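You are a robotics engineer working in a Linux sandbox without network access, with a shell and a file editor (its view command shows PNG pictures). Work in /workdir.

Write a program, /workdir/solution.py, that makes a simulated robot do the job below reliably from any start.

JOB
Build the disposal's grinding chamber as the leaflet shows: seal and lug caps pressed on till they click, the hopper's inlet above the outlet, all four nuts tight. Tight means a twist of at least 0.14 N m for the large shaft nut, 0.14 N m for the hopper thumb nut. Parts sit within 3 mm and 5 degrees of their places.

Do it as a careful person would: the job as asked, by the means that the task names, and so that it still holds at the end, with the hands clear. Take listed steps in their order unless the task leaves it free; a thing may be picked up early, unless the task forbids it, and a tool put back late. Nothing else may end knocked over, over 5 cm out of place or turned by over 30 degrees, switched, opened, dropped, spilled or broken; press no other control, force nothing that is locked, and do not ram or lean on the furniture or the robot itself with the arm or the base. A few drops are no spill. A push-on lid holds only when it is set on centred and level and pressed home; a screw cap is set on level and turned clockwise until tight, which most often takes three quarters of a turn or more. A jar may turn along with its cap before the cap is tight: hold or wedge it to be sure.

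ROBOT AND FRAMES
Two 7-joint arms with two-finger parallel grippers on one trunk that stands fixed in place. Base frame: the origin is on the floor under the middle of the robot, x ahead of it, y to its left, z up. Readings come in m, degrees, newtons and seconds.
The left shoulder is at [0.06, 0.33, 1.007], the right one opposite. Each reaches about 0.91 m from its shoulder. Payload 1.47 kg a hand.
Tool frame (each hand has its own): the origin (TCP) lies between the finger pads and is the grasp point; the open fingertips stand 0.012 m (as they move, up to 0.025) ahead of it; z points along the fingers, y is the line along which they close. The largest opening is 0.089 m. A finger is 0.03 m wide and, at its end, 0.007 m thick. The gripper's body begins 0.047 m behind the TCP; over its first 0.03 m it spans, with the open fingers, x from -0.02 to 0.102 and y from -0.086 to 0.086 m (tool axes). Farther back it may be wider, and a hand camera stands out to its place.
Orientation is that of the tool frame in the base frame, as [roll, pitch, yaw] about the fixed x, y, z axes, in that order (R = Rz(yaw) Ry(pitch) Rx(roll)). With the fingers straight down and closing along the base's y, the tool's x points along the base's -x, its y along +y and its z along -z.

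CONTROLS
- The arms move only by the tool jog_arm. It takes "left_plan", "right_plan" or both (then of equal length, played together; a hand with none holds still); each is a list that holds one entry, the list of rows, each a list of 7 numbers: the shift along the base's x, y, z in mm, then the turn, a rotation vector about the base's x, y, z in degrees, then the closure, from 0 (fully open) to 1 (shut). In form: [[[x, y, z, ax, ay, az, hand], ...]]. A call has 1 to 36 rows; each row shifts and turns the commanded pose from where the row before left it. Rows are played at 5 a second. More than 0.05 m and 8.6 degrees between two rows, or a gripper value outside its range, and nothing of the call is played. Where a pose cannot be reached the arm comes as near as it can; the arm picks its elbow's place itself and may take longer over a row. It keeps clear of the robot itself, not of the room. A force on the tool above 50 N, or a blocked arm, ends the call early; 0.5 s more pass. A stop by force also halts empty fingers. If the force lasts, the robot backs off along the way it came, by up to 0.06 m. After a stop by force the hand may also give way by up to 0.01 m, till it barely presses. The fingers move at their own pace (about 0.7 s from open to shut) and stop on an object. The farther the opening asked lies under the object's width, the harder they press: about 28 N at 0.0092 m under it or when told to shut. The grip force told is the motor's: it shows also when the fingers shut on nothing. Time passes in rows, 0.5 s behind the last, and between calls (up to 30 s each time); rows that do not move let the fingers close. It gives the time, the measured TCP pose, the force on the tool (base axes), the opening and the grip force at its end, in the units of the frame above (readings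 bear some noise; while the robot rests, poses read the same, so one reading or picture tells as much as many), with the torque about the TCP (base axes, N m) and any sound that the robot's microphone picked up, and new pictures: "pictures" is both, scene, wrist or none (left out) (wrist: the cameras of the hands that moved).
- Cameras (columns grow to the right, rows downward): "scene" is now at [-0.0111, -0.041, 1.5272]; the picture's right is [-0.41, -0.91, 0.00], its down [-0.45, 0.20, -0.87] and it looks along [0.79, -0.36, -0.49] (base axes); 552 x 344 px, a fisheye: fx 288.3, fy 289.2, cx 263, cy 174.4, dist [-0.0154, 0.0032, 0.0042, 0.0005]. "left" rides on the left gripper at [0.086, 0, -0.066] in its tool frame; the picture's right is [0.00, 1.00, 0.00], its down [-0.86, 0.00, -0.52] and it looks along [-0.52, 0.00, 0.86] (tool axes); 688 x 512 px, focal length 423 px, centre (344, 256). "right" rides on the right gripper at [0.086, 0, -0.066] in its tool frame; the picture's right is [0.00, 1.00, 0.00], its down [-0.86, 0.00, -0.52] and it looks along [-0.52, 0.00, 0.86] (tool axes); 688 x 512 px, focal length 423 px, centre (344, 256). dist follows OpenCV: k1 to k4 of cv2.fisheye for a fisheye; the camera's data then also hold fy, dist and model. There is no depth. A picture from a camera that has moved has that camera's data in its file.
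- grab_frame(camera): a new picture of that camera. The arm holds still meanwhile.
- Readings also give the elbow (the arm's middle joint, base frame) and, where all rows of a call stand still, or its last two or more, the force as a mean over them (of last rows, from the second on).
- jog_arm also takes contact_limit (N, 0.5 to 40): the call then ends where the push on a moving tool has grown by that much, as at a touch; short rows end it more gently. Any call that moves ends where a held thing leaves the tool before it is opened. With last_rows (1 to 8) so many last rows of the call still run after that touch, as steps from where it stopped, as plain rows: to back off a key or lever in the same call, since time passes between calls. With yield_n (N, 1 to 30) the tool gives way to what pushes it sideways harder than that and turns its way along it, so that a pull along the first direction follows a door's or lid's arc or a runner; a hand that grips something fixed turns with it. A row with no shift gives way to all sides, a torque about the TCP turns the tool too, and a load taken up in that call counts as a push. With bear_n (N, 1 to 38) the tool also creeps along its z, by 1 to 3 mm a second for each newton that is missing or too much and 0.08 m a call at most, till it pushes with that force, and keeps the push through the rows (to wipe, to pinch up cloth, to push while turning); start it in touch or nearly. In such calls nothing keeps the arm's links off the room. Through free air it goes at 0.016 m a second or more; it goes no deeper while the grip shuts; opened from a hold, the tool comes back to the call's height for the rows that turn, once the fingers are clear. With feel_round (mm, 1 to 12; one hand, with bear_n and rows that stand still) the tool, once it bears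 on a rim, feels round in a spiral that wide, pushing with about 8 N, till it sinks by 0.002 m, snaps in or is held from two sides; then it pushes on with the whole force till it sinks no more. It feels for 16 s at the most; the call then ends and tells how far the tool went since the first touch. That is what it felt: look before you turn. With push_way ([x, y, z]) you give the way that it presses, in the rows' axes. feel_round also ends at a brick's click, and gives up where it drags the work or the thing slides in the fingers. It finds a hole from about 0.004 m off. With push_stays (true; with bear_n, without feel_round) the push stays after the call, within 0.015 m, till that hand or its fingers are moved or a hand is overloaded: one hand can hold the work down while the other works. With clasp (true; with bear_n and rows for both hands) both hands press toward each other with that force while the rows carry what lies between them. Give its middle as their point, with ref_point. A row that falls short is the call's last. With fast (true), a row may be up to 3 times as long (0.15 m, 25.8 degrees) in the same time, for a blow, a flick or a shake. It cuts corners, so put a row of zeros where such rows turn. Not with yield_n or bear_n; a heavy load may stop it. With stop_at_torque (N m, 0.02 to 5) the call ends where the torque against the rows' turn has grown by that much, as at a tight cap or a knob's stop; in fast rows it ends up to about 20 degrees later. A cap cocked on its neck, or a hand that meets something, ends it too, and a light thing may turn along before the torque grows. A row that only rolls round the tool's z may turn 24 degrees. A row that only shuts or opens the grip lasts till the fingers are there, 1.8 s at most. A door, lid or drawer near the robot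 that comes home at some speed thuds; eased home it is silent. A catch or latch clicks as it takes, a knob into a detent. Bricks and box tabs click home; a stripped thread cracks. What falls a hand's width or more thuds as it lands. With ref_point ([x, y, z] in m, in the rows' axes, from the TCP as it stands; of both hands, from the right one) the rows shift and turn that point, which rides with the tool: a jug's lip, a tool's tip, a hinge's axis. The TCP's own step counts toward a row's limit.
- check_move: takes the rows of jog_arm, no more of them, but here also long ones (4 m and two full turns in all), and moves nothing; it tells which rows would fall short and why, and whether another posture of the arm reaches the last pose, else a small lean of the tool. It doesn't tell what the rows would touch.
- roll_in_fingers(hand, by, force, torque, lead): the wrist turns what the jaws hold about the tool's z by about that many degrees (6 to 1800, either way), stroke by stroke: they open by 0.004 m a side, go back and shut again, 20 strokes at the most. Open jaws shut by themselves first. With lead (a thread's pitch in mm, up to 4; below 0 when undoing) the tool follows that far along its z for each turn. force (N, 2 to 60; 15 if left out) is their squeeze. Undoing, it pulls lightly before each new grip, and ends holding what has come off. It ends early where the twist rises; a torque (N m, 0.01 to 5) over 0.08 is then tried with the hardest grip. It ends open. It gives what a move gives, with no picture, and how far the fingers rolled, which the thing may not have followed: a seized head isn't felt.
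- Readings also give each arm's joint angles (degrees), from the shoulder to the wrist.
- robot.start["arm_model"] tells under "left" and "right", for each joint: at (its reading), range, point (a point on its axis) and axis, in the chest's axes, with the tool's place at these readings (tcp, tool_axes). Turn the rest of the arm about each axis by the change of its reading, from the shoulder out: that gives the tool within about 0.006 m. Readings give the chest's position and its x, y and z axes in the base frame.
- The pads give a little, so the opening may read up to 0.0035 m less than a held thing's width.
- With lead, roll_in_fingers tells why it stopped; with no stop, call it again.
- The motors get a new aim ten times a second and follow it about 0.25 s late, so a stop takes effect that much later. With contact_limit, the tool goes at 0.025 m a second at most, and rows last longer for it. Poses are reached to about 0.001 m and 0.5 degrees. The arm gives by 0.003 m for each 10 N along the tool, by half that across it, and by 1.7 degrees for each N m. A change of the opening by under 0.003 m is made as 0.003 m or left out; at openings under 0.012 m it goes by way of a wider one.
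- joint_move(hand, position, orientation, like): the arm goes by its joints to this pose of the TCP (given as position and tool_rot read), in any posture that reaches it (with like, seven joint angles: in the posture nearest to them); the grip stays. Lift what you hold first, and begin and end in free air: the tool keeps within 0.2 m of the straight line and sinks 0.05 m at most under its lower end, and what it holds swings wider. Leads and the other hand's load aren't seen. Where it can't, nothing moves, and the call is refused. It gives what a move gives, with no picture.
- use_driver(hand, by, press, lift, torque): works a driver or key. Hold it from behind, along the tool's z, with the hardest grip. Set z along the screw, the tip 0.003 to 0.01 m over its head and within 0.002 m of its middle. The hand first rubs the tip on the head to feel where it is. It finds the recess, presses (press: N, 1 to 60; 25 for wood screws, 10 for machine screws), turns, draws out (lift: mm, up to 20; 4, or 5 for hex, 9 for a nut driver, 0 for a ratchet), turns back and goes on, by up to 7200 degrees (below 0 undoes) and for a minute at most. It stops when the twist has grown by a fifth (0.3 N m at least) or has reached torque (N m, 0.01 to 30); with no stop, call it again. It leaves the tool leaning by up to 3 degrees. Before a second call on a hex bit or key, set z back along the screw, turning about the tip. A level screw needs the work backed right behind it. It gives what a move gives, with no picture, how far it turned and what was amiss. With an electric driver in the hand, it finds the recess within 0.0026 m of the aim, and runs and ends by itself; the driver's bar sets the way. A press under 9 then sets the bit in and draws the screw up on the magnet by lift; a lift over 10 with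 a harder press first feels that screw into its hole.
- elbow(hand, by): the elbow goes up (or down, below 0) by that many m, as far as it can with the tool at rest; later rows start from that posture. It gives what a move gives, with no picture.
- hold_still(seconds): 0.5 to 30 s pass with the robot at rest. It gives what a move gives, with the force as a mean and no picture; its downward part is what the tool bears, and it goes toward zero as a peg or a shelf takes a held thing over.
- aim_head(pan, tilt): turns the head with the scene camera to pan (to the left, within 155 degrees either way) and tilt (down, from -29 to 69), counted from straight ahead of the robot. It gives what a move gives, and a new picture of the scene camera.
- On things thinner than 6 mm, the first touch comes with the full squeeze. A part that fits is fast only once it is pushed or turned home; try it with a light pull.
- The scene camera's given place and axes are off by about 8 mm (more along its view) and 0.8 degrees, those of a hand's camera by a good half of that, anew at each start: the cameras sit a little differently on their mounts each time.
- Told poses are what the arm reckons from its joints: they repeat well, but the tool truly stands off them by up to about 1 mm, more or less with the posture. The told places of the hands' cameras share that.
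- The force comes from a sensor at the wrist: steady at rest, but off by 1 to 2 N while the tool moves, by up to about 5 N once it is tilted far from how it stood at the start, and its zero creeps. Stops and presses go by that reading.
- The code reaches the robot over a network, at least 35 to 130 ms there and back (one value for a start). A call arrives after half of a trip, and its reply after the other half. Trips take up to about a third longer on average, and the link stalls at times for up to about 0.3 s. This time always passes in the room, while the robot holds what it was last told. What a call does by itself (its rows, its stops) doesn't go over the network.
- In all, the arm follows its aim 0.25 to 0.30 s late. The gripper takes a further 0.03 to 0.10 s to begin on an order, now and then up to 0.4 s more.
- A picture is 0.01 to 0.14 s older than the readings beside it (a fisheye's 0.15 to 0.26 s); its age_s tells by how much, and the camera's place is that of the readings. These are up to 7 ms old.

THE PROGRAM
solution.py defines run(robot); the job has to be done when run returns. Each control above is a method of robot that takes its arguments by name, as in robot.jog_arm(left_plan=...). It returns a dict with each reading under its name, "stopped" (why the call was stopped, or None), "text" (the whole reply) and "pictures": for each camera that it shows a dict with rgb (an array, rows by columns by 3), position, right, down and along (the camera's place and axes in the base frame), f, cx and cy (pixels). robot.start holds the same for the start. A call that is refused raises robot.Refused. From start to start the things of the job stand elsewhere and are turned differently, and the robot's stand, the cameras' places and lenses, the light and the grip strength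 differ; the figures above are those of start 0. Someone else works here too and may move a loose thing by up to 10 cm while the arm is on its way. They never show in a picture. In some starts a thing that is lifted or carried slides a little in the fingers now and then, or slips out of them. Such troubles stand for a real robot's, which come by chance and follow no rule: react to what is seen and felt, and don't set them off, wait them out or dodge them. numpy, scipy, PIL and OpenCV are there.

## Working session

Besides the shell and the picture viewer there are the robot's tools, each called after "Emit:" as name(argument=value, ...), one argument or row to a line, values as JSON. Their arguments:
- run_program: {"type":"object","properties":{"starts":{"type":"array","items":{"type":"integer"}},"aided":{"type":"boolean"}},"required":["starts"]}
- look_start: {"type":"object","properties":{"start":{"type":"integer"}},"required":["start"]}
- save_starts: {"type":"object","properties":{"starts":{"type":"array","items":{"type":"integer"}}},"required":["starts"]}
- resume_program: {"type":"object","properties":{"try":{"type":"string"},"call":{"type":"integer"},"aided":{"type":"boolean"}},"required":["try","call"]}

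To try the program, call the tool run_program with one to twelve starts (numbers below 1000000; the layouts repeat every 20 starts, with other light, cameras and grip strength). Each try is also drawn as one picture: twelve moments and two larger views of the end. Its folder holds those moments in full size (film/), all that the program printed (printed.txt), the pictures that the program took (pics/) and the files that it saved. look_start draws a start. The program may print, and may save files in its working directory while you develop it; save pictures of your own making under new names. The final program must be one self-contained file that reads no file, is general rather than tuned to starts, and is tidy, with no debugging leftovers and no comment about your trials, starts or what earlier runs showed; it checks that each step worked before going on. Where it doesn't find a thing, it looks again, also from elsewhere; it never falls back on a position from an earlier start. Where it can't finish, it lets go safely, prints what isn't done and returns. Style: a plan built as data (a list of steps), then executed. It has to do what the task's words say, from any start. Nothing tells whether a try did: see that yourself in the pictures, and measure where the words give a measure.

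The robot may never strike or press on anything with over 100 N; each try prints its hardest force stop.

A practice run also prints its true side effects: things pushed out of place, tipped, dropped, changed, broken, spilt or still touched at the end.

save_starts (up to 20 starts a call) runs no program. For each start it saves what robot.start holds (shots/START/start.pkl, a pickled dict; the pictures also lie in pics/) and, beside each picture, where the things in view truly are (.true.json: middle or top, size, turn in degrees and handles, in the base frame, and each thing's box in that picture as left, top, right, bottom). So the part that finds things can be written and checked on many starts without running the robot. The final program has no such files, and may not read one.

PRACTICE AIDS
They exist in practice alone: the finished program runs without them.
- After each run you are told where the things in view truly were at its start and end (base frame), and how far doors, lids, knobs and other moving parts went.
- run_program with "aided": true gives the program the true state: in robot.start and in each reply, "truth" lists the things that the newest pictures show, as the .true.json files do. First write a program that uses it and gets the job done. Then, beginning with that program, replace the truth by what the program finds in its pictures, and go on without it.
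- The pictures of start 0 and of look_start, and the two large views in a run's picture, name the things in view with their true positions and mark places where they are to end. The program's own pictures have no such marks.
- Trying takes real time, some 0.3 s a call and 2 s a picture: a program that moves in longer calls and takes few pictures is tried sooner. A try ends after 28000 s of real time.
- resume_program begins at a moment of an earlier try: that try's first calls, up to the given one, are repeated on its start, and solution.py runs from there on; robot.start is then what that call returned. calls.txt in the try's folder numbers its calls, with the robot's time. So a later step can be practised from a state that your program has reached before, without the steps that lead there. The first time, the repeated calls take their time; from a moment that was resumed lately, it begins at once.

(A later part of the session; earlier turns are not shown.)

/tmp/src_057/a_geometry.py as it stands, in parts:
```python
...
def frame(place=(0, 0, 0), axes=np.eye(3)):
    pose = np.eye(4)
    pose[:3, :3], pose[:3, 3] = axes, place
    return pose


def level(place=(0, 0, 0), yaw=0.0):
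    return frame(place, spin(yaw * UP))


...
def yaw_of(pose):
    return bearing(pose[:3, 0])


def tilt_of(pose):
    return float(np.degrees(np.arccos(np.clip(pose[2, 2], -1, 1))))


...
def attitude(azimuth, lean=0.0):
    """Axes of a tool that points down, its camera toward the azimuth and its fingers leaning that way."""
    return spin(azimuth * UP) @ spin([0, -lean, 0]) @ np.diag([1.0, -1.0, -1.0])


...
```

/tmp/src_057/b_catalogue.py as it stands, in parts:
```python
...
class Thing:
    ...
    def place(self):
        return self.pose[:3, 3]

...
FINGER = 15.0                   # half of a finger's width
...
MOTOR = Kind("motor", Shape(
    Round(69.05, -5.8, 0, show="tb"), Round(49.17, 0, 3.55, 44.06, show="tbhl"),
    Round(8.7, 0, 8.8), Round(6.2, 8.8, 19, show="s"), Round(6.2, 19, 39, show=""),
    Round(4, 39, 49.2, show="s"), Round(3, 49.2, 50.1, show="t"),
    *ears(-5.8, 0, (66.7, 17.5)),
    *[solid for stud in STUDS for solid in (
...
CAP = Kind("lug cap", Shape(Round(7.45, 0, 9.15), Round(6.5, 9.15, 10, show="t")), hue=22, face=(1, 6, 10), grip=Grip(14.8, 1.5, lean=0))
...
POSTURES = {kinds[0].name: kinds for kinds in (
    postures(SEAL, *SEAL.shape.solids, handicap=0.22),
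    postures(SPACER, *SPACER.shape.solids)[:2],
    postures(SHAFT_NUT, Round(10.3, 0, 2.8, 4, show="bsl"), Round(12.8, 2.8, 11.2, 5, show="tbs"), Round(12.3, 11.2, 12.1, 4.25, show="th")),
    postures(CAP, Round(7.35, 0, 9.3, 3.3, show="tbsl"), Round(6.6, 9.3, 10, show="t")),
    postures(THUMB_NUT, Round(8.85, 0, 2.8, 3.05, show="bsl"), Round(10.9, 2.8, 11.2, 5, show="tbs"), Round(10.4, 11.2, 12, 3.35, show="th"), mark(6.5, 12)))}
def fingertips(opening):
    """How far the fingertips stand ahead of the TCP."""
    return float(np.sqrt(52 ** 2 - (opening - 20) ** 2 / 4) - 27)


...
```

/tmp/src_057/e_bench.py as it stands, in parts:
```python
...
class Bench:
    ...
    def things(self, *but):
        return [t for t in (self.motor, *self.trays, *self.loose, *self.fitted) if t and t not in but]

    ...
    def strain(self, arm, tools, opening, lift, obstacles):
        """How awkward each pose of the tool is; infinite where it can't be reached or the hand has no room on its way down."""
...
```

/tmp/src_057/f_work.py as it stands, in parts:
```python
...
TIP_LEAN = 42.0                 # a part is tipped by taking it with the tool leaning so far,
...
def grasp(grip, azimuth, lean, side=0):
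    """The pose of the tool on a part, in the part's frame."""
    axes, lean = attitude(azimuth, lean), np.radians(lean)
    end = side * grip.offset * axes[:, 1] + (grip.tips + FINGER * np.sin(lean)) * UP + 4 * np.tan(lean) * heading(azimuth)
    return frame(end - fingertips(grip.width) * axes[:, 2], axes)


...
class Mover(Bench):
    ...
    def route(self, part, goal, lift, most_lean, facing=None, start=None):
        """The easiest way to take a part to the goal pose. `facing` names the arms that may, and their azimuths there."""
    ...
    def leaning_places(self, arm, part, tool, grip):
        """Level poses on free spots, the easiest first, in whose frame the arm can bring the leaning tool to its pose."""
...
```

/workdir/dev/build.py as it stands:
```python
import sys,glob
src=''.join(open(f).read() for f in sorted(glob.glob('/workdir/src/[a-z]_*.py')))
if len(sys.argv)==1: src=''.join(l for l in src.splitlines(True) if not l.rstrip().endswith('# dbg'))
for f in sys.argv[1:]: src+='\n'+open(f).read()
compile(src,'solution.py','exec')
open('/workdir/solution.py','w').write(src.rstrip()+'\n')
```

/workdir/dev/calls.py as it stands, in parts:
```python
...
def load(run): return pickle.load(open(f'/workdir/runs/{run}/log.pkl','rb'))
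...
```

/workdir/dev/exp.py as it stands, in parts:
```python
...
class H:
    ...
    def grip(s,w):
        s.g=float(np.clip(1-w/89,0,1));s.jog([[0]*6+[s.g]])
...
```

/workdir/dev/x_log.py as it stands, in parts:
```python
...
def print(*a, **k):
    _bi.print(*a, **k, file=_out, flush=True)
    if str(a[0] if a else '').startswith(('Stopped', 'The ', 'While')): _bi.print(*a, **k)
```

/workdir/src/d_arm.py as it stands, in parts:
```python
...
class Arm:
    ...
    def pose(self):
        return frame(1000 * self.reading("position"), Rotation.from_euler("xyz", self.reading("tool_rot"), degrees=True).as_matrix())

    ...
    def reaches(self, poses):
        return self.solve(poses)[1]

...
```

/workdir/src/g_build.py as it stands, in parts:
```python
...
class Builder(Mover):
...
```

```bash
cd /workdir/dev; export OMP_NUM_THREADS=1; python3 build.py x_log.py; (timeout 100 python3 mock.py 13 > /tmp/m13.txt 2>&1 &); (timeout 100 python3 mock.py 3 > /tmp/m3.txt 2>&1 &); timeout 90 python3 - <<'E'
from calls import *
L=load('057_start250')
class R: start=L[0]['reply']
b=Builder(R); s=[e for e in L if 'state' in e][-1]['state']
K={k.name:k for k in globals().values() if isinstance(k,Kind)}
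for n,p,_,f in s['things']:
    t=Thing(K[n],np.array(p))
    if t.kind is MOTOR: b.motor=t
    else: (b.fitted if f else b.loose if t.kind.grip else b.trays).append(t)
for a in b.arms: a.calibrated=True
part=min((t for t in b.loose if t.kind is CAP),key=lambda t:t.place[0]); part.kind=POSTURES['lug cap'][1]
print(part.place, yaw_of(part.pose), part.kind.quarters, part.kind.grip)
arm=b.arms[1]; grip=CAP.grip
axes=attitude(0,TIP_LEAN)
take = level(yaw=90) @ frame((-3, 0, 1.5) - axes @ (-FINGER, 0, fingertips(grip.width)), axes)
st=b.leaning_places(arm,part,take,grip); print(len(st))
for lean in (25,45):
    print(lean,[ (round(r.cost,1), r.arm and round(180-tilt_of(r.take))) for r in (b.route(part,x,40,lean) for x in st[:4])])
for lean in (0,15,25,35,45):
    T=[part.pose@grasp(part.kind.grip,a,lean) for a in np.arange(0,360,part.kind.grip.step)]
    print(lean,[a.reaches(T) for a in b.arms],[b.strain(a,T,part.kind.grip.wide,40,b.things(part)).round() for a in b.arms])
E
sleep 20; tail -n 2 /tmp/m13.txt /tmp/m3.txt | cut -c1-300
```

```text
[ 481.2  -107.17  739.55] 102.97551448829225 1 Grip(width=np.float64(10.0), tips=8.5, offset=0.0, slack=10.0, squeeze=15.0, lean=25.0, step=180, soft=False)
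75
25 [(inf, None), (inf, None), (inf, None), (inf, None)]
45 [(inf, None), (inf, None), (inf, None), (inf, None)]
0 [array([ True,  True]), array([ True,  True])] [array([inf, inf]), array([inf, inf])]
15 [array([ True,  True]), array([ True,  True])] [array([inf, inf]), array([inf, inf])]
25 [array([ True,  True]), array([ True,  True])] [array([inf, inf]), array([inf, inf])]
35 [array([False,  True]), array([ True,  True])] [array([inf, inf]), array([inf, inf])]
45 [array([False,  True]), array([ True,  True])] [array([inf, inf]), array([inf, inf])]
==> /tmp/m13.txt <==

== 13 [700. -21.] 17 [  19. -270.] [ 43. 286.] DRAW [-103.  -19.    0.] 8.0; seal:r0/0 spacer:r0/0 flywheel:r15/21 nut:r0/1 ~114 lug:r0/1 lug:r0/1 cap:r0/0 cap:r0/0 ring:r0/2 gasket:l0/6 hopper:l15/29 nut:r0/6 ~72 nut:r0/7 ~52 nut:r0/1 ~68 RETURN [103.3  18.7   0. ] 17.0;    lean right 61 0.0 90 1.0

==> /tmp/m3.txt <==

== 3 [678. -68.] -95 [  13. -286.] [ 50. 278.] DRAW [-68. -15.   0.] 8.0; seal:r0/0 spacer:r0/0 flywheel:r10/12 nut:r0/1 ~114 lug:r0/3 lug:r0/3 cap:r0/1 cap:r0/1 ring:r0/2 gasket:l0/6 hopper:l10/16 nut:r0/4 ~72 nut:r0/8 ~72 nut:r0/3 ~64 RETURN [68.4 14.9  0. ] -95.0;    lean right 61 0.0 80 1.0;    
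```

```bash
cd /workdir/dev; python3 build.py; cp -r ../src /tmp/src_062; cp ../solution.py /tmp/solution_062.py; wc -l ../solution.py; grep -n -i "dbg\|_RESUME\|open(\|pickle\|truth\|start [0-9]\|trial" ../solution.py; head -30 ../solution.py; python3 -m pyflakes ../solution.py 2>&1 | head
```

```text
1755 ../solution.py
"""Builds the grinding chamber of a waste disposal as its leaflet shows.

Every part is known by its shape and found by fitting that shape's edges to the hand cameras' pictures.
Lengths are in mm, angles in degrees, and poses are 4x4 matrices in the base frame.
"""
import re
from copy import copy
from dataclasses import dataclass, replace
from functools import lru_cache

import cv2
import numpy as np
from scipy.spatial.transform import Rotation

inv, norm = np.linalg.inv, np.linalg.norm
UP = np.array([0.0, 0.0, 1.0])


class Trouble(Exception):
    """Something did not go as intended."""


class Refusal(Trouble):
    """The robot refused a call, and nothing moved."""


# ---------------------------------------------------------------- geometry

def spin(vector):
    return Rotation.from_rotvec(vector, degrees=True).as_matrix()
python3.13: No module named pyflakes
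```

Emit:
run_program(
  starts=[261,265,266,267,268,270,273,275,276,277,278,279],
)

```text
start 261: the program ran to its end; ended at 1506 s after 740 calls; force stops 0; side effects: none; picture: runs/062_start261/film.png
truly, at the start (base frame, m): compact disposal motor middle [0.447, -0.023, 0.825], turned -93.0 degrees; shaft spacer middle [0.288, -0.281, 0.749], turned -90.0 degrees; flywheel middle [0.506, -0.374, 0.754], turned -90.0 degrees; swivel lug middle [0.347, -0.229, 0.748], turned -90.0 degrees; swivel lug middle [0.346, -0.285, 0.748], turned -90.0 degrees; grind ring middle [0.503, -0.252, 0.762], turned -90.0 degrees; body gasket middle [0.375, 0.305, 0.756], turned -92.0 degrees; hopper middle [0.525, 0.247, 0.796], turned -92.0 degrees; shaft seal middle [0.289, -0.225, 0.748], turned -90.0 degrees; large shaft nut middle [0.288, -0.337, 0.75], turned -90.0 degrees; lug cap middle [0.346, -0.338, 0.749], turned -90.0 degrees; lug cap middle [0.346, -0.394, 0.749], turned -90.0 degrees; hopper thumb nut middle [0.288, -0.393, 0.75], turned -90.0 degrees; hopper thumb nut middle [0.404, -0.282, 0.75], turned -90.0 degrees; hopper thumb nut middle [0.404, -0.338, 0.75], turned -90.0 degrees; flywheel tray middle [0.406, -0.31, 0.745], turned -90.0 degrees
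truly, at the end (base frame, m): compact disposal motor middle [0.447, -0.024, 0.825], turned -93.0 degrees; flywheel middle [0.445, -0.023, 0.89], turned 86.0 degrees; swivel lug middle [0.447, 0.005, 0.889], turned -93.0 degrees; grind ring middle [0.446, -0.023, 0.879], turned -48.0 degrees; hopper middle [0.455, -0.024, 0.922], turned -94.0 degrees; large shaft nut middle [0.445, -0.023, 0.907], turned 34.0 degrees; lug cap middle [0.447, 0.008, 0.899], turned -1.0 degrees; hopper thumb nut middle [0.394, -0.1, 0.88], turned -172.0 degrees; hopper thumb nut middle [0.404, 0.059, 0.88], turned 51.0 degrees; flywheel tray middle [0.406, -0.31, 0.745], turned -90.0 degrees; hopper tray middle [0.463, 0.267, 0.746], turned -92.0 degrees
Fitted: shaft seal, 0.5 mm off.
Fitted: shaft spacer, 0.2 mm off.
While fitting a flywheel: stopped in row 7 (right hand): the held thing left the tool; the commanded pose is now the measured one.
Fitted: flywheel, 0.8 mm off.
While fitting a shaft nut: the shaft nut has slid in the fingers.
Fitted: shaft nut, 0.4 mm off, 0.25 N m.
Fitted: swivel lug, 0.8 mm off.
Fitted: swivel lug, 0.6 mm off.
Fitted: lug cap, 0.8 mm off.
Fitted: lug cap, 0.2 mm off.
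Fitted: grind ring, 0.5 mm off.
Fitted: body gasket, 0.8 mm off.
Fitted: hopper, 1.0 mm off.
Fitted: thumb nut, 1.1 mm off, 0.22 N m.
Fitted: thumb nut, 1.4 mm off, 0.23 N m.
Fitted: thumb nut, 1.4 mm off, 0.21 N m.
The grinding chamber is built.

start 265: the program ran to its end; ended at 1239 s after 662 calls; force stops 1, the hardest at 50 N; side effects: cham gasket is still touched; picture: runs/062_start265/film.png
truly, at the start (base frame, m): compact disposal motor middle [0.618, -0.117, 0.825], turned -8.0 degrees; shaft spacer middle [0.567, -0.392, 0.749], turned -85.0 degrees; flywheel middle [0.793, -0.463, 0.754], turned -85.0 degrees; swivel lug middle [0.62, -0.335, 0.748], turned -85.0 degrees; swivel lug middle [0.625, -0.39, 0.748], turned -85.0 degrees; grind ring middle [0.777, -0.342, 0.762], turned -85.0 degrees; body gasket middle [0.621, 0.194, 0.756], turned -94.0 degrees; hopper middle [0.769, 0.13, 0.796], turned -94.0 degrees; shaft seal middle [0.562, -0.337, 0.748], turned -85.0 degrees; large shaft nut middle [0.573, -0.448, 0.75], turned -85.0 degrees; lug cap middle [0.63, -0.443, 0.749], turned -85.0 degrees; lug cap middle [0.636, -0.498, 0.749], turned -85.0 degrees; hopper thumb nut middle [0.578, -0.504, 0.75], turned -85.0 degrees; hopper thumb nut middle [0.683, -0.381, 0.75], turned -85.0 degrees; hopper thumb nut middle [0.688, -0.437, 0.75], turned -85.0 degrees; flywheel tray middle [0.687, -0.409, 0.745], turned -85.0 degrees
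truly, at the end (base frame, m): compact disposal motor middle [0.618, -0.117, 0.825], turned -8.0 degrees; flywheel middle [0.617, -0.118, 0.89], turned -7.0 degrees; grind ring middle [0.618, -0.119, 0.879], turned -61.0 degrees; body gasket middle [0.605, -0.43, 0.804], turned -8.0 degrees; hopper middle [0.769, 0.13, 0.796], turned -94.0 degrees; large shaft nut middle [0.618, -0.118, 0.907], turned 22.0 degrees; hopper thumb nut middle [0.578, -0.504, 0.75], turned -85.0 degrees; hopper thumb nut middle [0.683, -0.381, 0.75], turned -85.0 degrees; flywheel tray middle [0.687, -0.409, 0.745], turned -85.0 degrees; grinding chamber leaflet middle [1.012, -0.359, 0.873], turned -81.0 degrees
Fitted: shaft seal, 0.6 mm off.
Fitted: shaft spacer, 0.5 mm off.
Fitted: flywheel, 0.8 mm off.
Fitted: shaft nut, 0.6 mm off, 0.21 N m.
Fitted: swivel lug, 1.0 mm off.
Fitted: swivel lug, 0.7 mm off.
Fitted: lug cap, 0.4 mm off.
Fitted: lug cap, 0.3 mm off.
Fitted: grind ring, 0.7 mm off.
While fitting a body gasket: stopped (left hand): the held thing left the tool; the commanded pose is now the measured one.
While fitting a body gasket: the body gasket is no longer where it was.
While fitting a body gasket: the fingers don't get round the body gasket.
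While fitting a body gasket: the fingers don't get round the body gasket.
While fitting a body gasket: the fingers don't get round the body gasket.
While fitting a body gasket: the fingers don't get round the body gasket.
While fitting a body gasket: the body gasket has slid in the fingers.
While fitting a body gasket: the body gasket has slid in the fingers.
Stopped while fitting a body gasket: it went wrong too often.
Not done: fitting a body gasket; fitting a hopper; fitting a thumb nut; fitting a thumb nut; fitting a thumb nut; pushing the motor back to its place; clearing the hands.
The hands are not clear: stopped in row 8 (right hand): the force on the tool passed its limit at 50 N (the readings are from after the stop); the commanded pose is now the measured one.

start 266: the program ran to its end; ended at 1510 s after 656 calls; force stops 0; side effects: none; picture: runs/062_start266/film.png
truly, at the start (base frame, m): compact disposal motor middle [0.519, -0.472, 0.825], turned -54.0 degrees; shaft spacer middle [0.277, -0.572, 0.749], turned -134.0 degrees; flywheel middle [0.371, -0.79, 0.754], turned -134.0 degrees; swivel lug middle [0.355, -0.575, 0.748], turned -134.0 degrees; swivel lug middle [0.317, -0.615, 0.748], turned -134.0 degrees; grind ring middle [0.452, -0.699, 0.762], turned -134.0 degrees; body gasket middle [0.713, -0.236, 0.756], turned -127.0 degrees; hopper middle [0.804, -0.37, 0.796], turned -127.0 degrees; shaft seal middle [0.316, -0.532, 0.748], turned -134.0 degrees; large shaft nut middle [0.238, -0.613, 0.75], turned -134.0 degrees; lug cap middle [0.28, -0.653, 0.749], turned -134.0 degrees; lug cap middle [0.242, -0.693, 0.749], turned -134.0 degrees; hopper thumb nut middle [0.2, -0.653, 0.75], turned -134.0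 degrees; hopper thumb nut middle [0.361, -0.653, 0.75], turned -134.0 degrees; hopper thumb nut middle [0.322, -0.693, 0.75], turned -134.0 degrees; flywheel tray middle [0.343, -0.674, 0.745], turned -134.0 degrees
truly, at the end (base frame, m): compact disposal motor middle [0.519, -0.472, 0.825], turned -54.0 degrees; body gasket middle [0.517, -0.472, 0.865], turned -134.0 degrees; hopper middle [0.525, -0.467, 0.922], turned -54.0 degrees
Fitted: shaft seal, 0.5 mm off.
Fitted: shaft spacer, 0.7 mm off.
Fitted: flywheel, 0.6 mm off.
Fitted: shaft nut, 0.5 mm off, 0.24 N m.
Fitted: swivel lug, 1.0 mm off.
Fitted: swivel lug, 0.7 mm off.
Fitted: lug cap, 0.5 mm off.
Fitted: lug cap, 0.3 mm off.
Fitted: grind ring, 0.4 mm off.
Fitted: body gasket, 1.5 mm off.
Fitted: hopper, 0.8 mm off.
While fitting a thumb nut: the thumb nut has slid in the fingers.
Fitted: thumb nut, 0.9 mm off, 0.24 N m.
Fitted: thumb nut, 0.7 mm off, 0.23 N m.
Fitted: thumb nut, 0.7 mm off, 0.21 N m.
The grinding chamber is built.

start 267: the program ran to its end; ended at 1360 s after 633 calls; force stops 0; side effects: none; picture: runs/062_start267/film.png
truly, at the start (base frame, m): compact disposal motor middle [0.612, -0.135, 0.825], turned 9.0 degrees; shaft spacer middle [0.578, -0.387, 0.749], turned -90.0 degrees; flywheel middle [0.796, -0.48, 0.754], turned -90.0 degrees; swivel lug middle [0.636, -0.335, 0.748], turned -90.0 degrees; swivel lug middle [0.636, -0.391, 0.748], turned -90.0 degrees; grind ring middle [0.792, -0.358, 0.762], turned -90.0 degrees; body gasket middle [0.598, 0.184, 0.756], turned -90.0 degrees; hopper middle [0.751, 0.132, 0.796], turned -90.0 degrees; shaft seal middle [0.578, -0.331, 0.748], turned -90.0 degrees; large shaft nut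 middle [0.578, -0.443, 0.75], turned -90.0 degrees; lug cap middle [0.636, -0.443, 0.749], turned -90.0 degrees; lug cap middle [0.636, -0.499, 0.749], turned -90.0 degrees; hopper thumb nut middle [0.578, -0.499, 0.75], turned -90.0 degrees; hopper thumb nut middle [0.694, -0.387, 0.75], turned -90.0 degrees; hopper thumb nut middle [0.694, -0.443, 0.75], turned -90.0 degrees; hopper tray middle [0.688, 0.15, 0.746], turned -90.0 degrees
truly, at the end (base frame, m): compact disposal motor middle [0.612, -0.135, 0.825], turned 9.0 degrees; flywheel middle [0.612, -0.136, 0.89], turned 9.0 degrees; swivel lug middle [0.585, -0.14, 0.889], turned 11.0 degrees; grind ring middle [0.612, -0.136, 0.879], turned -50.0 degrees; hopper middle [0.611, -0.127, 0.922], turned 9.0 degrees; large shaft nut middle [0.612, -0.136, 0.907], turned 14.0 degrees; lug cap middle [0.582, -0.141, 0.899], turned -51.0 degrees; lug cap middle [0.643, -0.131, 0.899], turned -51.0 degrees; hopper thumb nut middle [0.597, -0.045, 0.88], turned 61.0 degrees
Fitted: shaft seal, 0.5 mm off.
Fitted: shaft spacer, 0.4 mm off.
Fitted: flywheel, 0.9 mm off.
Fitted: shaft nut, 0.4 mm off, 0.20 N m.
Fitted: swivel lug, 0.5 mm off.
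Fitted: swivel lug, 0.7 mm off.
Fitted: lug cap, 0.3 mm off.
Fitted: lug cap, 0.2 mm off.
Fitted: grind ring, 0.4 mm off.
Fitted: body gasket, 1.3 mm off.
Fitted: hopper, 0.9 mm off.
Fitted: thumb nut, 1.2 mm off, 0.22 N m.
Fitted: thumb nut, 0.9 mm off, 0.22 N m.
Fitted: thumb nut, 0.6 mm off, 0.22 N m.
The grinding chamber is built.

start 268: the program ran to its end; ended at 1898 s after 874 calls; force stops 0; side effects: none; picture: runs/062_start268/film.png
truly, at the start (base frame, m): compact disposal motor middle [0.454, -0.006, 0.825], turned -92.0 degrees; shaft spacer middle [0.313, -0.3, 0.749], turned -89.0 degrees; flywheel middle [0.54, -0.394, 0.754], turned 90.0 degrees; swivel lug middle [0.37, -0.246, 0.748], turned -89.0 degrees; swivel lug middle [0.371, -0.302, 0.748], turned -89.0 degrees; grind ring middle [0.526, -0.265, 0.762], turned -89.0 degrees; body gasket middle [0.359, 0.311, 0.756], turned -97.0 degrees; hopper middle [0.505, 0.241, 0.796], turned -97.0 degrees; shaft seal middle [0.312, -0.244, 0.748], turned -89.0 degrees; large shaft nut middle [0.314, -0.356, 0.75], turned -89.0 degrees; lug cap middle [0.372, -0.354, 0.749], turned -89.0 degrees; lug cap middle [0.374, -0.41, 0.749], turned -89.0 degrees; hopper thumb nut middle [0.316, -0.412, 0.75], turned -89.0 degrees; hopper thumb nut middle [0.429, -0.297, 0.75], turned -89.0 degrees; hopper thumb nut middle [0.43, -0.353, 0.75], turned -89.0 degrees; flywheel tray middle [0.432, -0.325, 0.745], turned -89.0 degrees
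truly, at the end (base frame, m): compact disposal motor middle [0.454, -0.005, 0.825], turned -92.0 degrees; flywheel middle [0.453, -0.005, 0.89], turned 89.0 degrees; swivel lug middle [0.454, 0.022, 0.889], turned -91.0 degrees; grind ring middle [0.453, -0.005, 0.879], turned -45.0 degrees; hopper middle [0.463, -0.006, 0.922], turned -92.0 degrees; large shaft nut middle [0.453, -0.005, 0.907], turned 29.0 degrees; lug cap middle [0.454, 0.026, 0.899], turned 16.0 degrees; hopper thumb nut middle [0.404, -0.084, 0.88], turned -162.0 degrees; hopper thumb nut middle [0.409, 0.076, 0.88], turned 53.0 degrees; flywheel tray middle [0.432, -0.325, 0.745], turned -89.0 degrees; hopper tray middle [0.444, 0.266, 0.746], turned -97.0 degrees
While fitting a shaft seal: the shaft seal has slipped out of the fingers.
Fitted: shaft seal, 0.6 mm off.
Fitted: shaft spacer, 0.4 mm off.
Fitted: flywheel, 0.6 mm off.
Fitted: shaft nut, 0.2 mm off, 0.22 N m.
Fitted: swivel lug, 0.7 mm off.
Fitted: swivel lug, 1.0 mm off.
While fitting a lug cap: the lug cap has slid in the fingers.
Fitted: lug cap, 0.8 mm off.
Fitted: lug cap, 0.2 mm off.
Fitted: grind ring, 0.6 mm off.
Fitted: body gasket, 1.3 mm off.
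Fitted: hopper, 0.9 mm off.
Fitted: thumb nut, 0.4 mm off, 0.21 N m.
While fitting a thumb nut: the thumb nut has slid in the fingers.
While fitting a thumb nut: the thumb nut has slid in the fingers.
Fitted: thumb nut, 1.4 mm off, 0.20 N m.
Fitted: thumb nut, 0.7 mm off, 0.22 N m.
The grinding chamber is built.

start 270: the program ran to its end; ended at 1443 s after 723 calls; force stops 0; side effects: none; picture: runs/062_start270/film.png
truly, at the start (base frame, m): compact disposal motor middle [0.688, -0.076, 0.825], turned -96.0 degrees; shaft spacer middle [0.564, -0.309, 0.749], turned -92.0 degrees; flywheel middle [0.779, -0.408, 0.754], turned -92.0 degrees; swivel lug middle [0.624, -0.259, 0.748], turned -92.0 degrees; swivel lug middle [0.622, -0.315, 0.748], turned -92.0 degrees; grind ring middle [0.779, -0.286, 0.762], turned -92.0 degrees; body gasket middle [0.62, 0.23, 0.756], turned -85.0 degrees; hopper middle [0.777, 0.19, 0.796], turned -85.0 degrees; shaft seal middle [0.566, -0.253, 0.748], turned -92.0 degrees; large shaft nut middle [0.562, -0.365, 0.75], turned -92.0 degrees; lug cap middle [0.62, -0.367, 0.749], turned -92.0 degrees; lug cap middle [0.618, -0.423, 0.749], turned -92.0 degrees; hopper thumb nut middle [0.56, -0.421, 0.75], turned -92.0 degrees; hopper thumb nut middle [0.68, -0.313, 0.75], turned -92.0 degrees; hopper thumb nut middle [0.678, -0.369, 0.75], turned -92.0 degrees; flywheel tray middle [0.681, -0.341, 0.745], turned -92.0 degrees
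truly, at the end (base frame, m): compact disposal motor middle [0.688, -0.075, 0.825], turned -101.0 degrees; flywheel middle [0.686, -0.075, 0.89], turned -102.0 degrees; swivel lug middle [0.692, -0.048, 0.889], turned -99.0 degrees; swivel lug middle [0.679, -0.109, 0.889], turned -102.0 degrees; grind ring middle [0.686, -0.075, 0.879], turned -45.0 degrees; hopper middle [0.696, -0.076, 0.922], turned -101.0 degrees; large shaft nut middle [0.687, -0.075, 0.907], turned 12.0 degrees; lug cap middle [0.693, -0.045, 0.899], turned 17.0 degrees; lug cap middle [0.68, -0.105, 0.899], turned 15.0 degrees
Fitted: shaft seal, 0.4 mm off.
Fitted: shaft spacer, 0.3 mm off.
Fitted: flywheel, 0.7 mm off.
Fitted: shaft nut, 0.2 mm off, 0.23 N m.
Fitted: swivel lug, 1.2 mm off.
Fitted: swivel lug, 0.8 mm off.
Fitted: lug cap, 0.7 mm off.
Fitted: lug cap, 0.3 mm off.
Fitted: grind ring, 0.7 mm off.
Fitted: body gasket, 2.4 mm off.
Fitted: hopper, 0.5 mm off.
Fitted: thumb nut, 0.9 mm off, 0.26 N m.
Fitted: thumb nut, 0.9 mm off, 0.24 N m.
Fitted: thumb nut, 0.6 mm off, 0.23 N m.
The grinding chamber is built.

start 273: the program ran to its end; ended at 1826 s after 822 calls; force stops 0; side effects: none; picture: runs/062_start273/film.png
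truly, at the start (base frame, m): compact disposal motor middle [0.7, -0.02, 0.825], turned 17.0 degrees; shaft spacer middle [0.602, -0.267, 0.749], turned -88.0 degrees; flywheel middle [0.822, -0.353, 0.754], turned -88.0 degrees; swivel lug middle [0.658, -0.213, 0.748], turned -88.0 degrees; swivel lug middle [0.66, -0.269, 0.748], turned -88.0 degrees; grind ring middle [0.815, -0.231, 0.762], turned -88.0 degrees; body gasket middle [0.651, 0.294, 0.756], turned -86.0 degrees; hopper middle [0.806, 0.251, 0.796], turned -86.0 degrees; shaft seal middle [0.6, -0.211, 0.748], turned -88.0 degrees; large shaft nut middle [0.603, -0.323, 0.75], turned -88.0 degrees; lug cap middle [0.661, -0.322, 0.749], turned -88.0 degrees; lug cap middle [0.663, -0.378, 0.749], turned -88.0 degrees; hopper thumb nut middle [0.605, -0.379, 0.75], turned -88.0 degrees; hopper thumb nut middle [0.718, -0.264, 0.75], turned -88.0 degrees; hopper thumb nut middle [0.719, -0.32, 0.75], turned -88.0 degrees
truly, at the end (base frame, m): compact disposal motor middle [0.7, -0.017, 0.825], turned 15.0 degrees; flywheel middle [0.7, -0.019, 0.89], turned -165.0 degrees; swivel lug middle [0.673, -0.026, 0.889], turned 14.0 degrees; grind ring middle [0.699, -0.019, 0.879], turned -29.0 degrees; hopper middle [0.697, -0.01, 0.922], turned 15.0 degrees; large shaft nut middle [0.7, -0.019, 0.907], turned 8.0 degrees; lug cap middle [0.67, -0.027, 0.899], turned -60.0 degrees; lug cap middle [0.73, -0.011, 0.899], turned -45.0 degrees; hopper thumb nut middle [0.677, 0.07, 0.88], turned 58.0 degrees; hopper thumb nut middle [0.634, -0.083, 0.88], turned 176.0 degrees
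Fitted: shaft seal, 0.4 mm off.
Fitted: shaft spacer, 0.3 mm off.
Fitted: flywheel, 0.7 mm off.
While fitting a shaft nut: the shaft nut has slid in the fingers.
Fitted: shaft nut, 0.4 mm off, 0.22 N m.
Fitted: swivel lug, 0.9 mm off.
Fitted: swivel lug, 0.5 mm off.
Fitted: lug cap, 0.2 mm off.
Fitted: lug cap, 0.3 mm off.
Fitted: grind ring, 0.7 mm off.
Fitted: body gasket, 1.6 mm off.
Fitted: hopper, 0.3 mm off.
While fitting a thumb nut: the thumb nut has slid in the fingers.
Fitted: thumb nut, 0.8 mm off, 0.23 N m.
While fitting a thumb nut: stopped in row 5 (right hand): the held thing left the tool; the commanded pose is now the measured one.
Fitted: thumb nut, 0.6 mm off, 0.21 N m.
Fitted: thumb nut, 0.9 mm off, 0.22 N m.
The grinding chamber is built.

start 275: the program ran to its end; ended at 1754 s after 829 calls; force stops 0; side effects: none; picture: runs/062_start275/film.png
truly, at the start (base frame, m): compact disposal motor middle [0.677, -0.06, 0.825], turned 8.0 degrees; shaft spacer middle [0.549, -0.304, 0.749], turned -93.0 degrees; flywheel middle [0.746, -0.415, 0.754], turned 19.0 degrees; swivel lug middle [0.609, -0.254, 0.748], turned -93.0 degrees; swivel lug middle [0.607, -0.31, 0.748], turned -93.0 degrees; grind ring middle [0.764, -0.284, 0.762], turned -93.0 degrees; body gasket middle [0.595, 0.24, 0.756], turned -90.0 degrees; hopper middle [0.748, 0.187, 0.796], turned -90.0 degrees; shaft seal middle [0.552, -0.248, 0.748], turned -93.0 degrees; large shaft nut middle [0.547, -0.36, 0.75], turned -93.0 degrees; lug cap middle [0.605, -0.363, 0.749], turned -93.0 degrees; lug cap middle [0.602, -0.419, 0.749], turned -93.0 degrees; hopper thumb nut middle [0.544, -0.416, 0.75], turned -93.0 degrees; hopper thumb nut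 middle [0.665, -0.309, 0.75], turned -93.0 degrees; hopper thumb nut middle [0.662, -0.365, 0.75], turned -93.0 degrees; flywheel tray middle [0.666, -0.337, 0.745], turned -93.0 degrees
truly, at the end (base frame, m): compact disposal motor middle [0.678, -0.059, 0.825], turned 7.0 degrees; flywheel middle [0.677, -0.061, 0.89], turned 4.0 degrees; swivel lug middle [0.649, -0.063, 0.889], turned 6.0 degrees; grind ring middle [0.677, -0.061, 0.879], turned -73.0 degrees; hopper middle [0.677, -0.051, 0.922], turned 7.0 degrees; large shaft nut middle [0.678, -0.061, 0.907], turned 3.0 degrees; lug cap middle [0.646, -0.063, 0.899], turned -55.0 degrees; hopper thumb nut middle [0.762, -0.097, 0.88], turned -67.0 degrees; hopper thumb nut middle [0.667, 0.03, 0.88], turned 39.0 degrees; hopper thumb nut middle [0.604, -0.116, 0.88], turned 158.0 degrees
Fitted: shaft seal, 0.7 mm off.
Fitted: shaft spacer, 0.6 mm off.
Fitted: flywheel, 0.8 mm off.
Fitted: shaft nut, 0.6 mm off, 0.23 N m.
Fitted: swivel lug, 0.6 mm off.
Fitted: swivel lug, 0.5 mm off.
Fitted: lug cap, 0.2 mm off.
While fitting a lug cap: the lug cap has slid in the fingers.
Fitted: lug cap, 0.4 mm off.
Fitted: grind ring, 0.5 mm off.
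While fitting a body gasket: stopped in row 8 (left hand): the held thing left the tool; the commanded pose is now the measured one.
While fitting a body gasket: the fingers don't get round the body gasket.
Fitted: body gasket, 1.3 mm off.
Fitted: hopper, 0.7 mm off.
Fitted: thumb nut, 0.9 mm off, 0.21 N m.
Fitted: thumb nut, 0.6 mm off, 0.25 N m.
Fitted: thumb nut, 0.4 mm off, 0.22 N m.
The grinding chamber is built.

start 276: the program ran to its end; ended at 1475 s after 738 calls; force stops 0; side effects: none; picture: runs/062_start276/film.png
truly, at the start (base frame, m): compact disposal motor middle [0.433, -0.011, 0.825], turned 75.0 degrees; shaft spacer middle [0.302, -0.305, 0.749], turned -88.0 degrees; flywheel middle [0.523, -0.388, 0.754], turned -88.0 degrees; swivel lug middle [0.358, -0.25, 0.748], turned -88.0 degrees; swivel lug middle [0.36, -0.306, 0.748], turned -88.0 degrees; grind ring middle [0.514, -0.266, 0.762], turned -88.0 degrees; body gasket middle [0.365, 0.305, 0.756], turned -93.0 degrees; hopper middle [0.514, 0.244, 0.796], turned -93.0 degrees; shaft seal middle [0.3, -0.249, 0.748], turned -88.0 degrees; large shaft nut middle [0.304, -0.361, 0.75], turned -88.0 degrees; lug cap middle [0.362, -0.358, 0.749], turned -88.0 degrees; lug cap middle [0.364, -0.414, 0.749], turned -88.0 degrees; hopper thumb nut middle [0.306, -0.417, 0.75], turned -88.0 degrees; hopper thumb nut middle [0.418, -0.3, 0.75], turned -88.0 degrees; hopper thumb nut middle [0.42, -0.356, 0.75], turned -88.0 degrees; hopper tray middle [0.453, 0.265, 0.746], turned -93.0 degrees
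truly, at the end (base frame, m): compact disposal motor middle [0.433, -0.011, 0.825], turned 75.0 degrees; flywheel middle [0.434, -0.012, 0.89], turned 76.0 degrees; swivel lug middle [0.442, 0.022, 0.889], turned 77.0 degrees; grind ring middle [0.434, -0.012, 0.879], turned -43.0 degrees; hopper middle [0.426, -0.01, 0.922], turned 75.0 degrees; large shaft nut middle [0.434, -0.011, 0.907], turned 24.0 degrees; lug cap middle [0.442, 0.018, 0.899], turned 4.0 degrees; hopper thumb nut middle [0.345, 0.012, 0.88], turned 100.0 degrees; hopper thumb nut middle [0.459, -0.1, 0.88], turned -143.0 degrees; flywheel tray middle [0.421, -0.328, 0.745], turned -88.0 degrees; hopper tray middle [0.453, 0.265, 0.746], turned -93.0 degrees
Fitted: shaft seal, 0.7 mm off.
Fitted: shaft spacer, 0.3 mm off.
While fitting a flywheel: stopped in row 4 (right hand): the held thing left the tool; the commanded pose is now the measured one.
Fitted: flywheel, 0.7 mm off.
While fitting a shaft nut: the shaft nut has slid in the fingers.
Fitted: shaft nut, 0.3 mm off, 0.25 N m.
While fitting a swivel lug: the swivel lug is no longer where it was.
Fitted: swivel lug, 0.6 mm off.
Fitted: swivel lug, 0.8 mm off.
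Fitted: lug cap, 0.1 mm off.
Fitted: lug cap, 0.7 mm off.
Fitted: grind ring, 0.1 mm off.
Fitted: body gasket, 1.0 mm off.
Fitted: hopper, 0.6 mm off.
Fitted: thumb nut, 0.8 mm off, 0.22 N m.
Fitted: thumb nut, 1.3 mm off, 0.25 N m.
Fitted: thumb nut, 0.8 mm off, 0.22 N m.
The grinding chamber is built.

start 277: the program ran to its end; ended at 1469 s after 678 calls; force stops 1, the hardest at 50 N; side effects: none; picture: runs/062_start277/film.png
truly, at the start (base frame, m): compact disposal motor middle [0.683, -0.034, 0.825], turned 86.0 degrees; shaft spacer middle [0.61, -0.312, 0.749], turned -87.0 degrees; flywheel middle [0.832, -0.395, 0.754], turned -87.0 degrees; swivel lug middle [0.665, -0.257, 0.748], turned -87.0 degrees; swivel lug middle [0.668, -0.313, 0.748], turned -87.0 degrees; grind ring middle [0.822, -0.273, 0.762], turned -87.0 degrees; body gasket middle [0.684, 0.271, 0.756], turned -91.0 degrees; hopper middle [0.836, 0.216, 0.796], turned -91.0 degrees; shaft seal middle [0.607, -0.256, 0.748], turned -87.0 degrees; large shaft nut middle [0.612, -0.368, 0.75], turned -87.0 degrees; lug cap middle [0.67, -0.366, 0.749], turned -87.0 degrees; lug cap middle [0.673, -0.422, 0.749], turned -87.0 degrees; hopper thumb nut middle [0.615, -0.424, 0.75], turned -87.0 degrees; hopper thumb nut middle [0.726, -0.307, 0.75], turned -87.0 degrees; hopper thumb nut middle [0.728, -0.363, 0.75], turned -87.0 degrees
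truly, at the end (base frame, m): compact disposal motor middle [0.682, -0.032, 0.825], turned 85.0 degrees; flywheel middle [0.683, -0.032, 0.89], turned -94.0 degrees; swivel lug middle [0.685, 0.002, 0.889], turned 87.0 degrees; grind ring middle [0.683, -0.032, 0.879], turned -91.0 degrees; hopper middle [0.676, -0.031, 0.922], turned 85.0 degrees; large shaft nut middle [0.684, -0.032, 0.907], turned 22.0 degrees; lug cap middle [0.686, -0.001, 0.899], turned 30.0 degrees
Fitted: shaft seal, 0.9 mm off.
Fitted: shaft spacer, 0.8 mm off.
Fitted: flywheel, 0.7 mm off.
Fitted: shaft nut, 0.7 mm off, 0.23 N m.
Fitted: swivel lug, 0.5 mm off.
Fitted: swivel lug, 0.5 mm off.
Fitted: lug cap, 0.1 mm off.
Fitted: lug cap, 0.3 mm off.
Fitted: grind ring, 0.4 mm off.
Fitted: body gasket, 1.2 mm off.
Fitted: hopper, 0.7 mm off.
Fitted: thumb nut, 0.7 mm off, 0.21 N m.
Fitted: thumb nut, 0.4 mm off, 0.26 N m.
Fitted: thumb nut, 0.4 mm off, 0.20 N m.
The grinding chamber is built.

start 278: the program ran to its end; ended at 1500 s after 718 calls; force stops 0; side effects: none; picture: runs/062_start278/film.png
truly, at the start (base frame, m): compact disposal motor middle [0.661, -0.132, 0.825], turned -90.0 degrees; shaft spacer middle [0.562, -0.372, 0.749], turned -89.0 degrees; flywheel middle [0.782, -0.46, 0.754], turned -89.0 degrees; swivel lug middle [0.62, -0.318, 0.748], turned -89.0 degrees; swivel lug middle [0.621, -0.374, 0.748], turned -89.0 degrees; grind ring middle [0.776, -0.338, 0.762], turned -89.0 degrees; body gasket middle [0.602, 0.174, 0.756], turned -85.0 degrees; hopper middle [0.759, 0.134, 0.796], turned -85.0 degrees; shaft seal middle [0.562, -0.316, 0.748], turned -89.0 degrees; large shaft nut middle [0.563, -0.428, 0.75], turned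 -89.0 degrees; lug cap middle [0.621, -0.427, 0.749], turned -89.0 degrees; lug cap middle [0.622, -0.483, 0.749], turned -89.0 degrees; hopper thumb nut middle [0.564, -0.484, 0.75], turned -89.0 degrees; hopper thumb nut middle [0.678, -0.37, 0.75], turned -89.0 degrees; hopper thumb nut middle [0.679, -0.426, 0.75], turned -89.0 degrees; flywheel tray middle [0.681, -0.398, 0.745], turned -89.0 degrees
truly, at the end (base frame, m): compact disposal motor middle [0.661, -0.13, 0.825], turned -89.0 degrees; flywheel middle [0.659, -0.13, 0.89], turned -90.0 degrees; swivel lug middle [0.66, -0.102, 0.889], turned -90.0 degrees; swivel lug middle [0.659, -0.164, 0.889], turned -91.0 degrees; grind ring middle [0.66, -0.131, 0.879], turned -29.0 degrees; hopper middle [0.669, -0.131, 0.922], turned -89.0 degrees; large shaft nut middle [0.66, -0.13, 0.907], turned 14.0 degrees; lug cap middle [0.659, -0.099, 0.899], turned 34.0 degrees; lug cap middle [0.659, -0.161, 0.899], turned 28.0 degrees
Fitted: shaft seal, 0.7 mm off.
Fitted: shaft spacer, 0.8 mm off.
While fitting a flywheel: the fingers don't get round the flywheel.
Fitted: flywheel, 0.7 mm off.
Fitted: shaft nut, 0.6 mm off, 0.22 N m.
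Fitted: swivel lug, 0.7 mm off.
While fitting a swivel lug: the swivel lug is no longer where it was.
Fitted: swivel lug, 0.4 mm off.
Fitted: lug cap, 0.5 mm off.
Fitted: lug cap, 0.3 mm off.
While fitting a grind ring: stopped in row 4 (right hand): the held thing left the tool; the commanded pose is now the measured one.
Fitted: grind ring, 1.2 mm off.
Fitted: body gasket, 1.0 mm off.
Fitted: hopper, 1.0 mm off.
Fitted: thumb nut, 0.8 mm off, 0.21 N m.
Fitted: thumb nut, 0.8 mm off, 0.25 N m.
Fitted: thumb nut, 0.5 mm off, 0.21 N m.
The grinding chamber is built.

start 279: the program ran to its end; ended at 1481 s after 734 calls; force stops 0; side effects: none; picture: runs/062_start279/film.png
truly, at the start (base frame, m): compact disposal motor middle [0.633, -0.129, 0.825], turned -77.0 degrees; shaft spacer middle [0.502, -0.388, 0.749], turned -92.0 degrees; flywheel middle [0.716, -0.488, 0.754], turned -92.0 degrees; swivel lug middle [0.562, -0.338, 0.748], turned -92.0 degrees; swivel lug middle [0.56, -0.394, 0.748], turned -92.0 degrees; grind ring middle [0.717, -0.366, 0.762], turned -92.0 degrees; body gasket middle [0.559, 0.187, 0.756], turned -83.0 degrees; hopper middle [0.717, 0.154, 0.796], turned -83.0 degrees; shaft seal middle [0.504, -0.332, 0.748], turned -92.0 degrees; large shaft nut middle [0.5, -0.444, 0.75], turned -92.0 degrees; lug cap middle [0.558, -0.446, 0.749], turned -92.0 degrees; lug cap middle [0.555, -0.502, 0.749], turned -92.0 degrees; hopper thumb nut middle [0.497, -0.5, 0.75], turned -92.0 degrees; hopper thumb nut middle [0.618, -0.392, 0.75], turned -92.0 degrees; hopper thumb nut middle [0.616, -0.448, 0.75], turned -92.0 degrees; flywheel tray middle [0.619, -0.42, 0.745], turned -92.0 degrees
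truly, at the end (base frame, m): compact disposal motor middle [0.62, -0.131, 0.825], turned -77.0 degrees; flywheel middle [0.619, -0.132, 0.89], turned -78.0 degrees; swivel lug middle [0.613, -0.105, 0.889], turned -75.0 degrees; grind ring middle [0.619, -0.132, 0.879], turned -111.0 degrees; hopper middle [0.628, -0.13, 0.922], turned -78.0 degrees; large shaft nut middle [0.619, -0.132, 0.907], turned 2.0 degrees; lug cap middle [0.612, -0.101, 0.899], turned -139.0 degrees; lug cap middle [0.626, -0.162, 0.899], turned -128.0 degrees; hopper thumb nut middle [0.708, -0.111, 0.88], turned -27.0 degrees
Fitted: shaft seal, 1.0 mm off.
Fitted: shaft spacer, 0.5 mm off.
Fitted: flywheel, 0.9 mm off.
Fitted: shaft nut, 0.9 mm off, 0.25 N m.
Fitted: swivel lug, 0.4 mm off.
Fitted: swivel lug, 0.3 mm off.
Fitted: lug cap, 0.1 mm off.
Fitted: lug cap, 0.3 mm off.
Fitted: grind ring, 0.4 mm off.
Fitted: body gasket, 2.5 mm off.
Fitted: hopper, 0.7 mm off.
Fitted: thumb nut, 0.8 mm off, 0.22 N m.
Fitted: thumb nut, 0.6 mm off, 0.21 N m.
Fitted: thumb nut, 0.4 mm off, 0.21 N m.
The grinding chamber is built.
```

```bash
cd /workdir; cmp solution.py /tmp/solution_062.py && echo same; python3 - <<'E'
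from PIL import Image, ImageDraw
S=[261,265,266,267,268,270,273,275,276,277,278,279]
W=Image.new('RGB',(1600,1000))
for i,s in enumerate(S):
    im=Image.open(f'runs/062_start{s}/film.png').convert('RGB').crop((0,600,640,1000)).resize((533,333)).crop((0,30,533,280))
    ImageDraw.Draw(im).text((4,4),str(s),fill=(255,255,255))
    W.paste(im,(533*(i%3),250*(i//3)))
W.save('/tmp/ends.png')
E
ls runs/062_start277 runs/062_start277/film | head -40; grep -n -i "stop\|force" runs/062_start277/calls.txt | head; tail -32 runs/062_start277/calls.txt | tr '\n' ';'; ls runs/062_start277/pics | tail -8
```

```text
same
runs/062_start277:
calls.txt
film
film.png
pics
printed.txt
solution.py

runs/062_start277/film:
00_0s.png
01_44s.png
02_110s.png
03_161s.png
04_237s.png
05_327s.png
06_516s.png
07_713s.png
08_884s.png
09_1042s.png
10_1295s.png
11_1469s.png
647 1351.4 s jog_arm;648 1352.2 s jog_arm;649 1353.2 s jog_arm;650 1355.1 s jog_arm;651 1356.2 s hold_still;652 1356.2 s grab_frame;653 1359.3 s jog_arm;654 1362.6 s joint_move;655 1363.6 s jog_arm;656 1366.4 s jog_arm;657 1370.2 s jog_arm;658 1372.3 s jog_arm;659 1373.7 s jog_arm;660 1375.0 s jog_arm;661 1377.8 s jog_arm;662 1380.2 s joint_move;663 1381.3 s hold_still;664 1381.4 s grab_frame;665 1413.8 s joint_move;666 1414.7 s jog_arm;667 1417.5 s jog_arm;668 1421.2 s jog_arm;669 1424.9 s jog_arm;670 1426.3 s jog_arm;671 1427.9 s jog_arm;672 1430.8 s jog_arm;673 1433.2 s joint_move;674 1434.3 s hold_still;675 1434.5 s grab_frame;676 1465.3 s joint_move;677 1467.6 s joint_move;678 1469.5 s joint_move;687_right.json
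687_right.png
709_right.json
709_right.png
722_right.json
722_right.png
733_right.json
733_right.png
```

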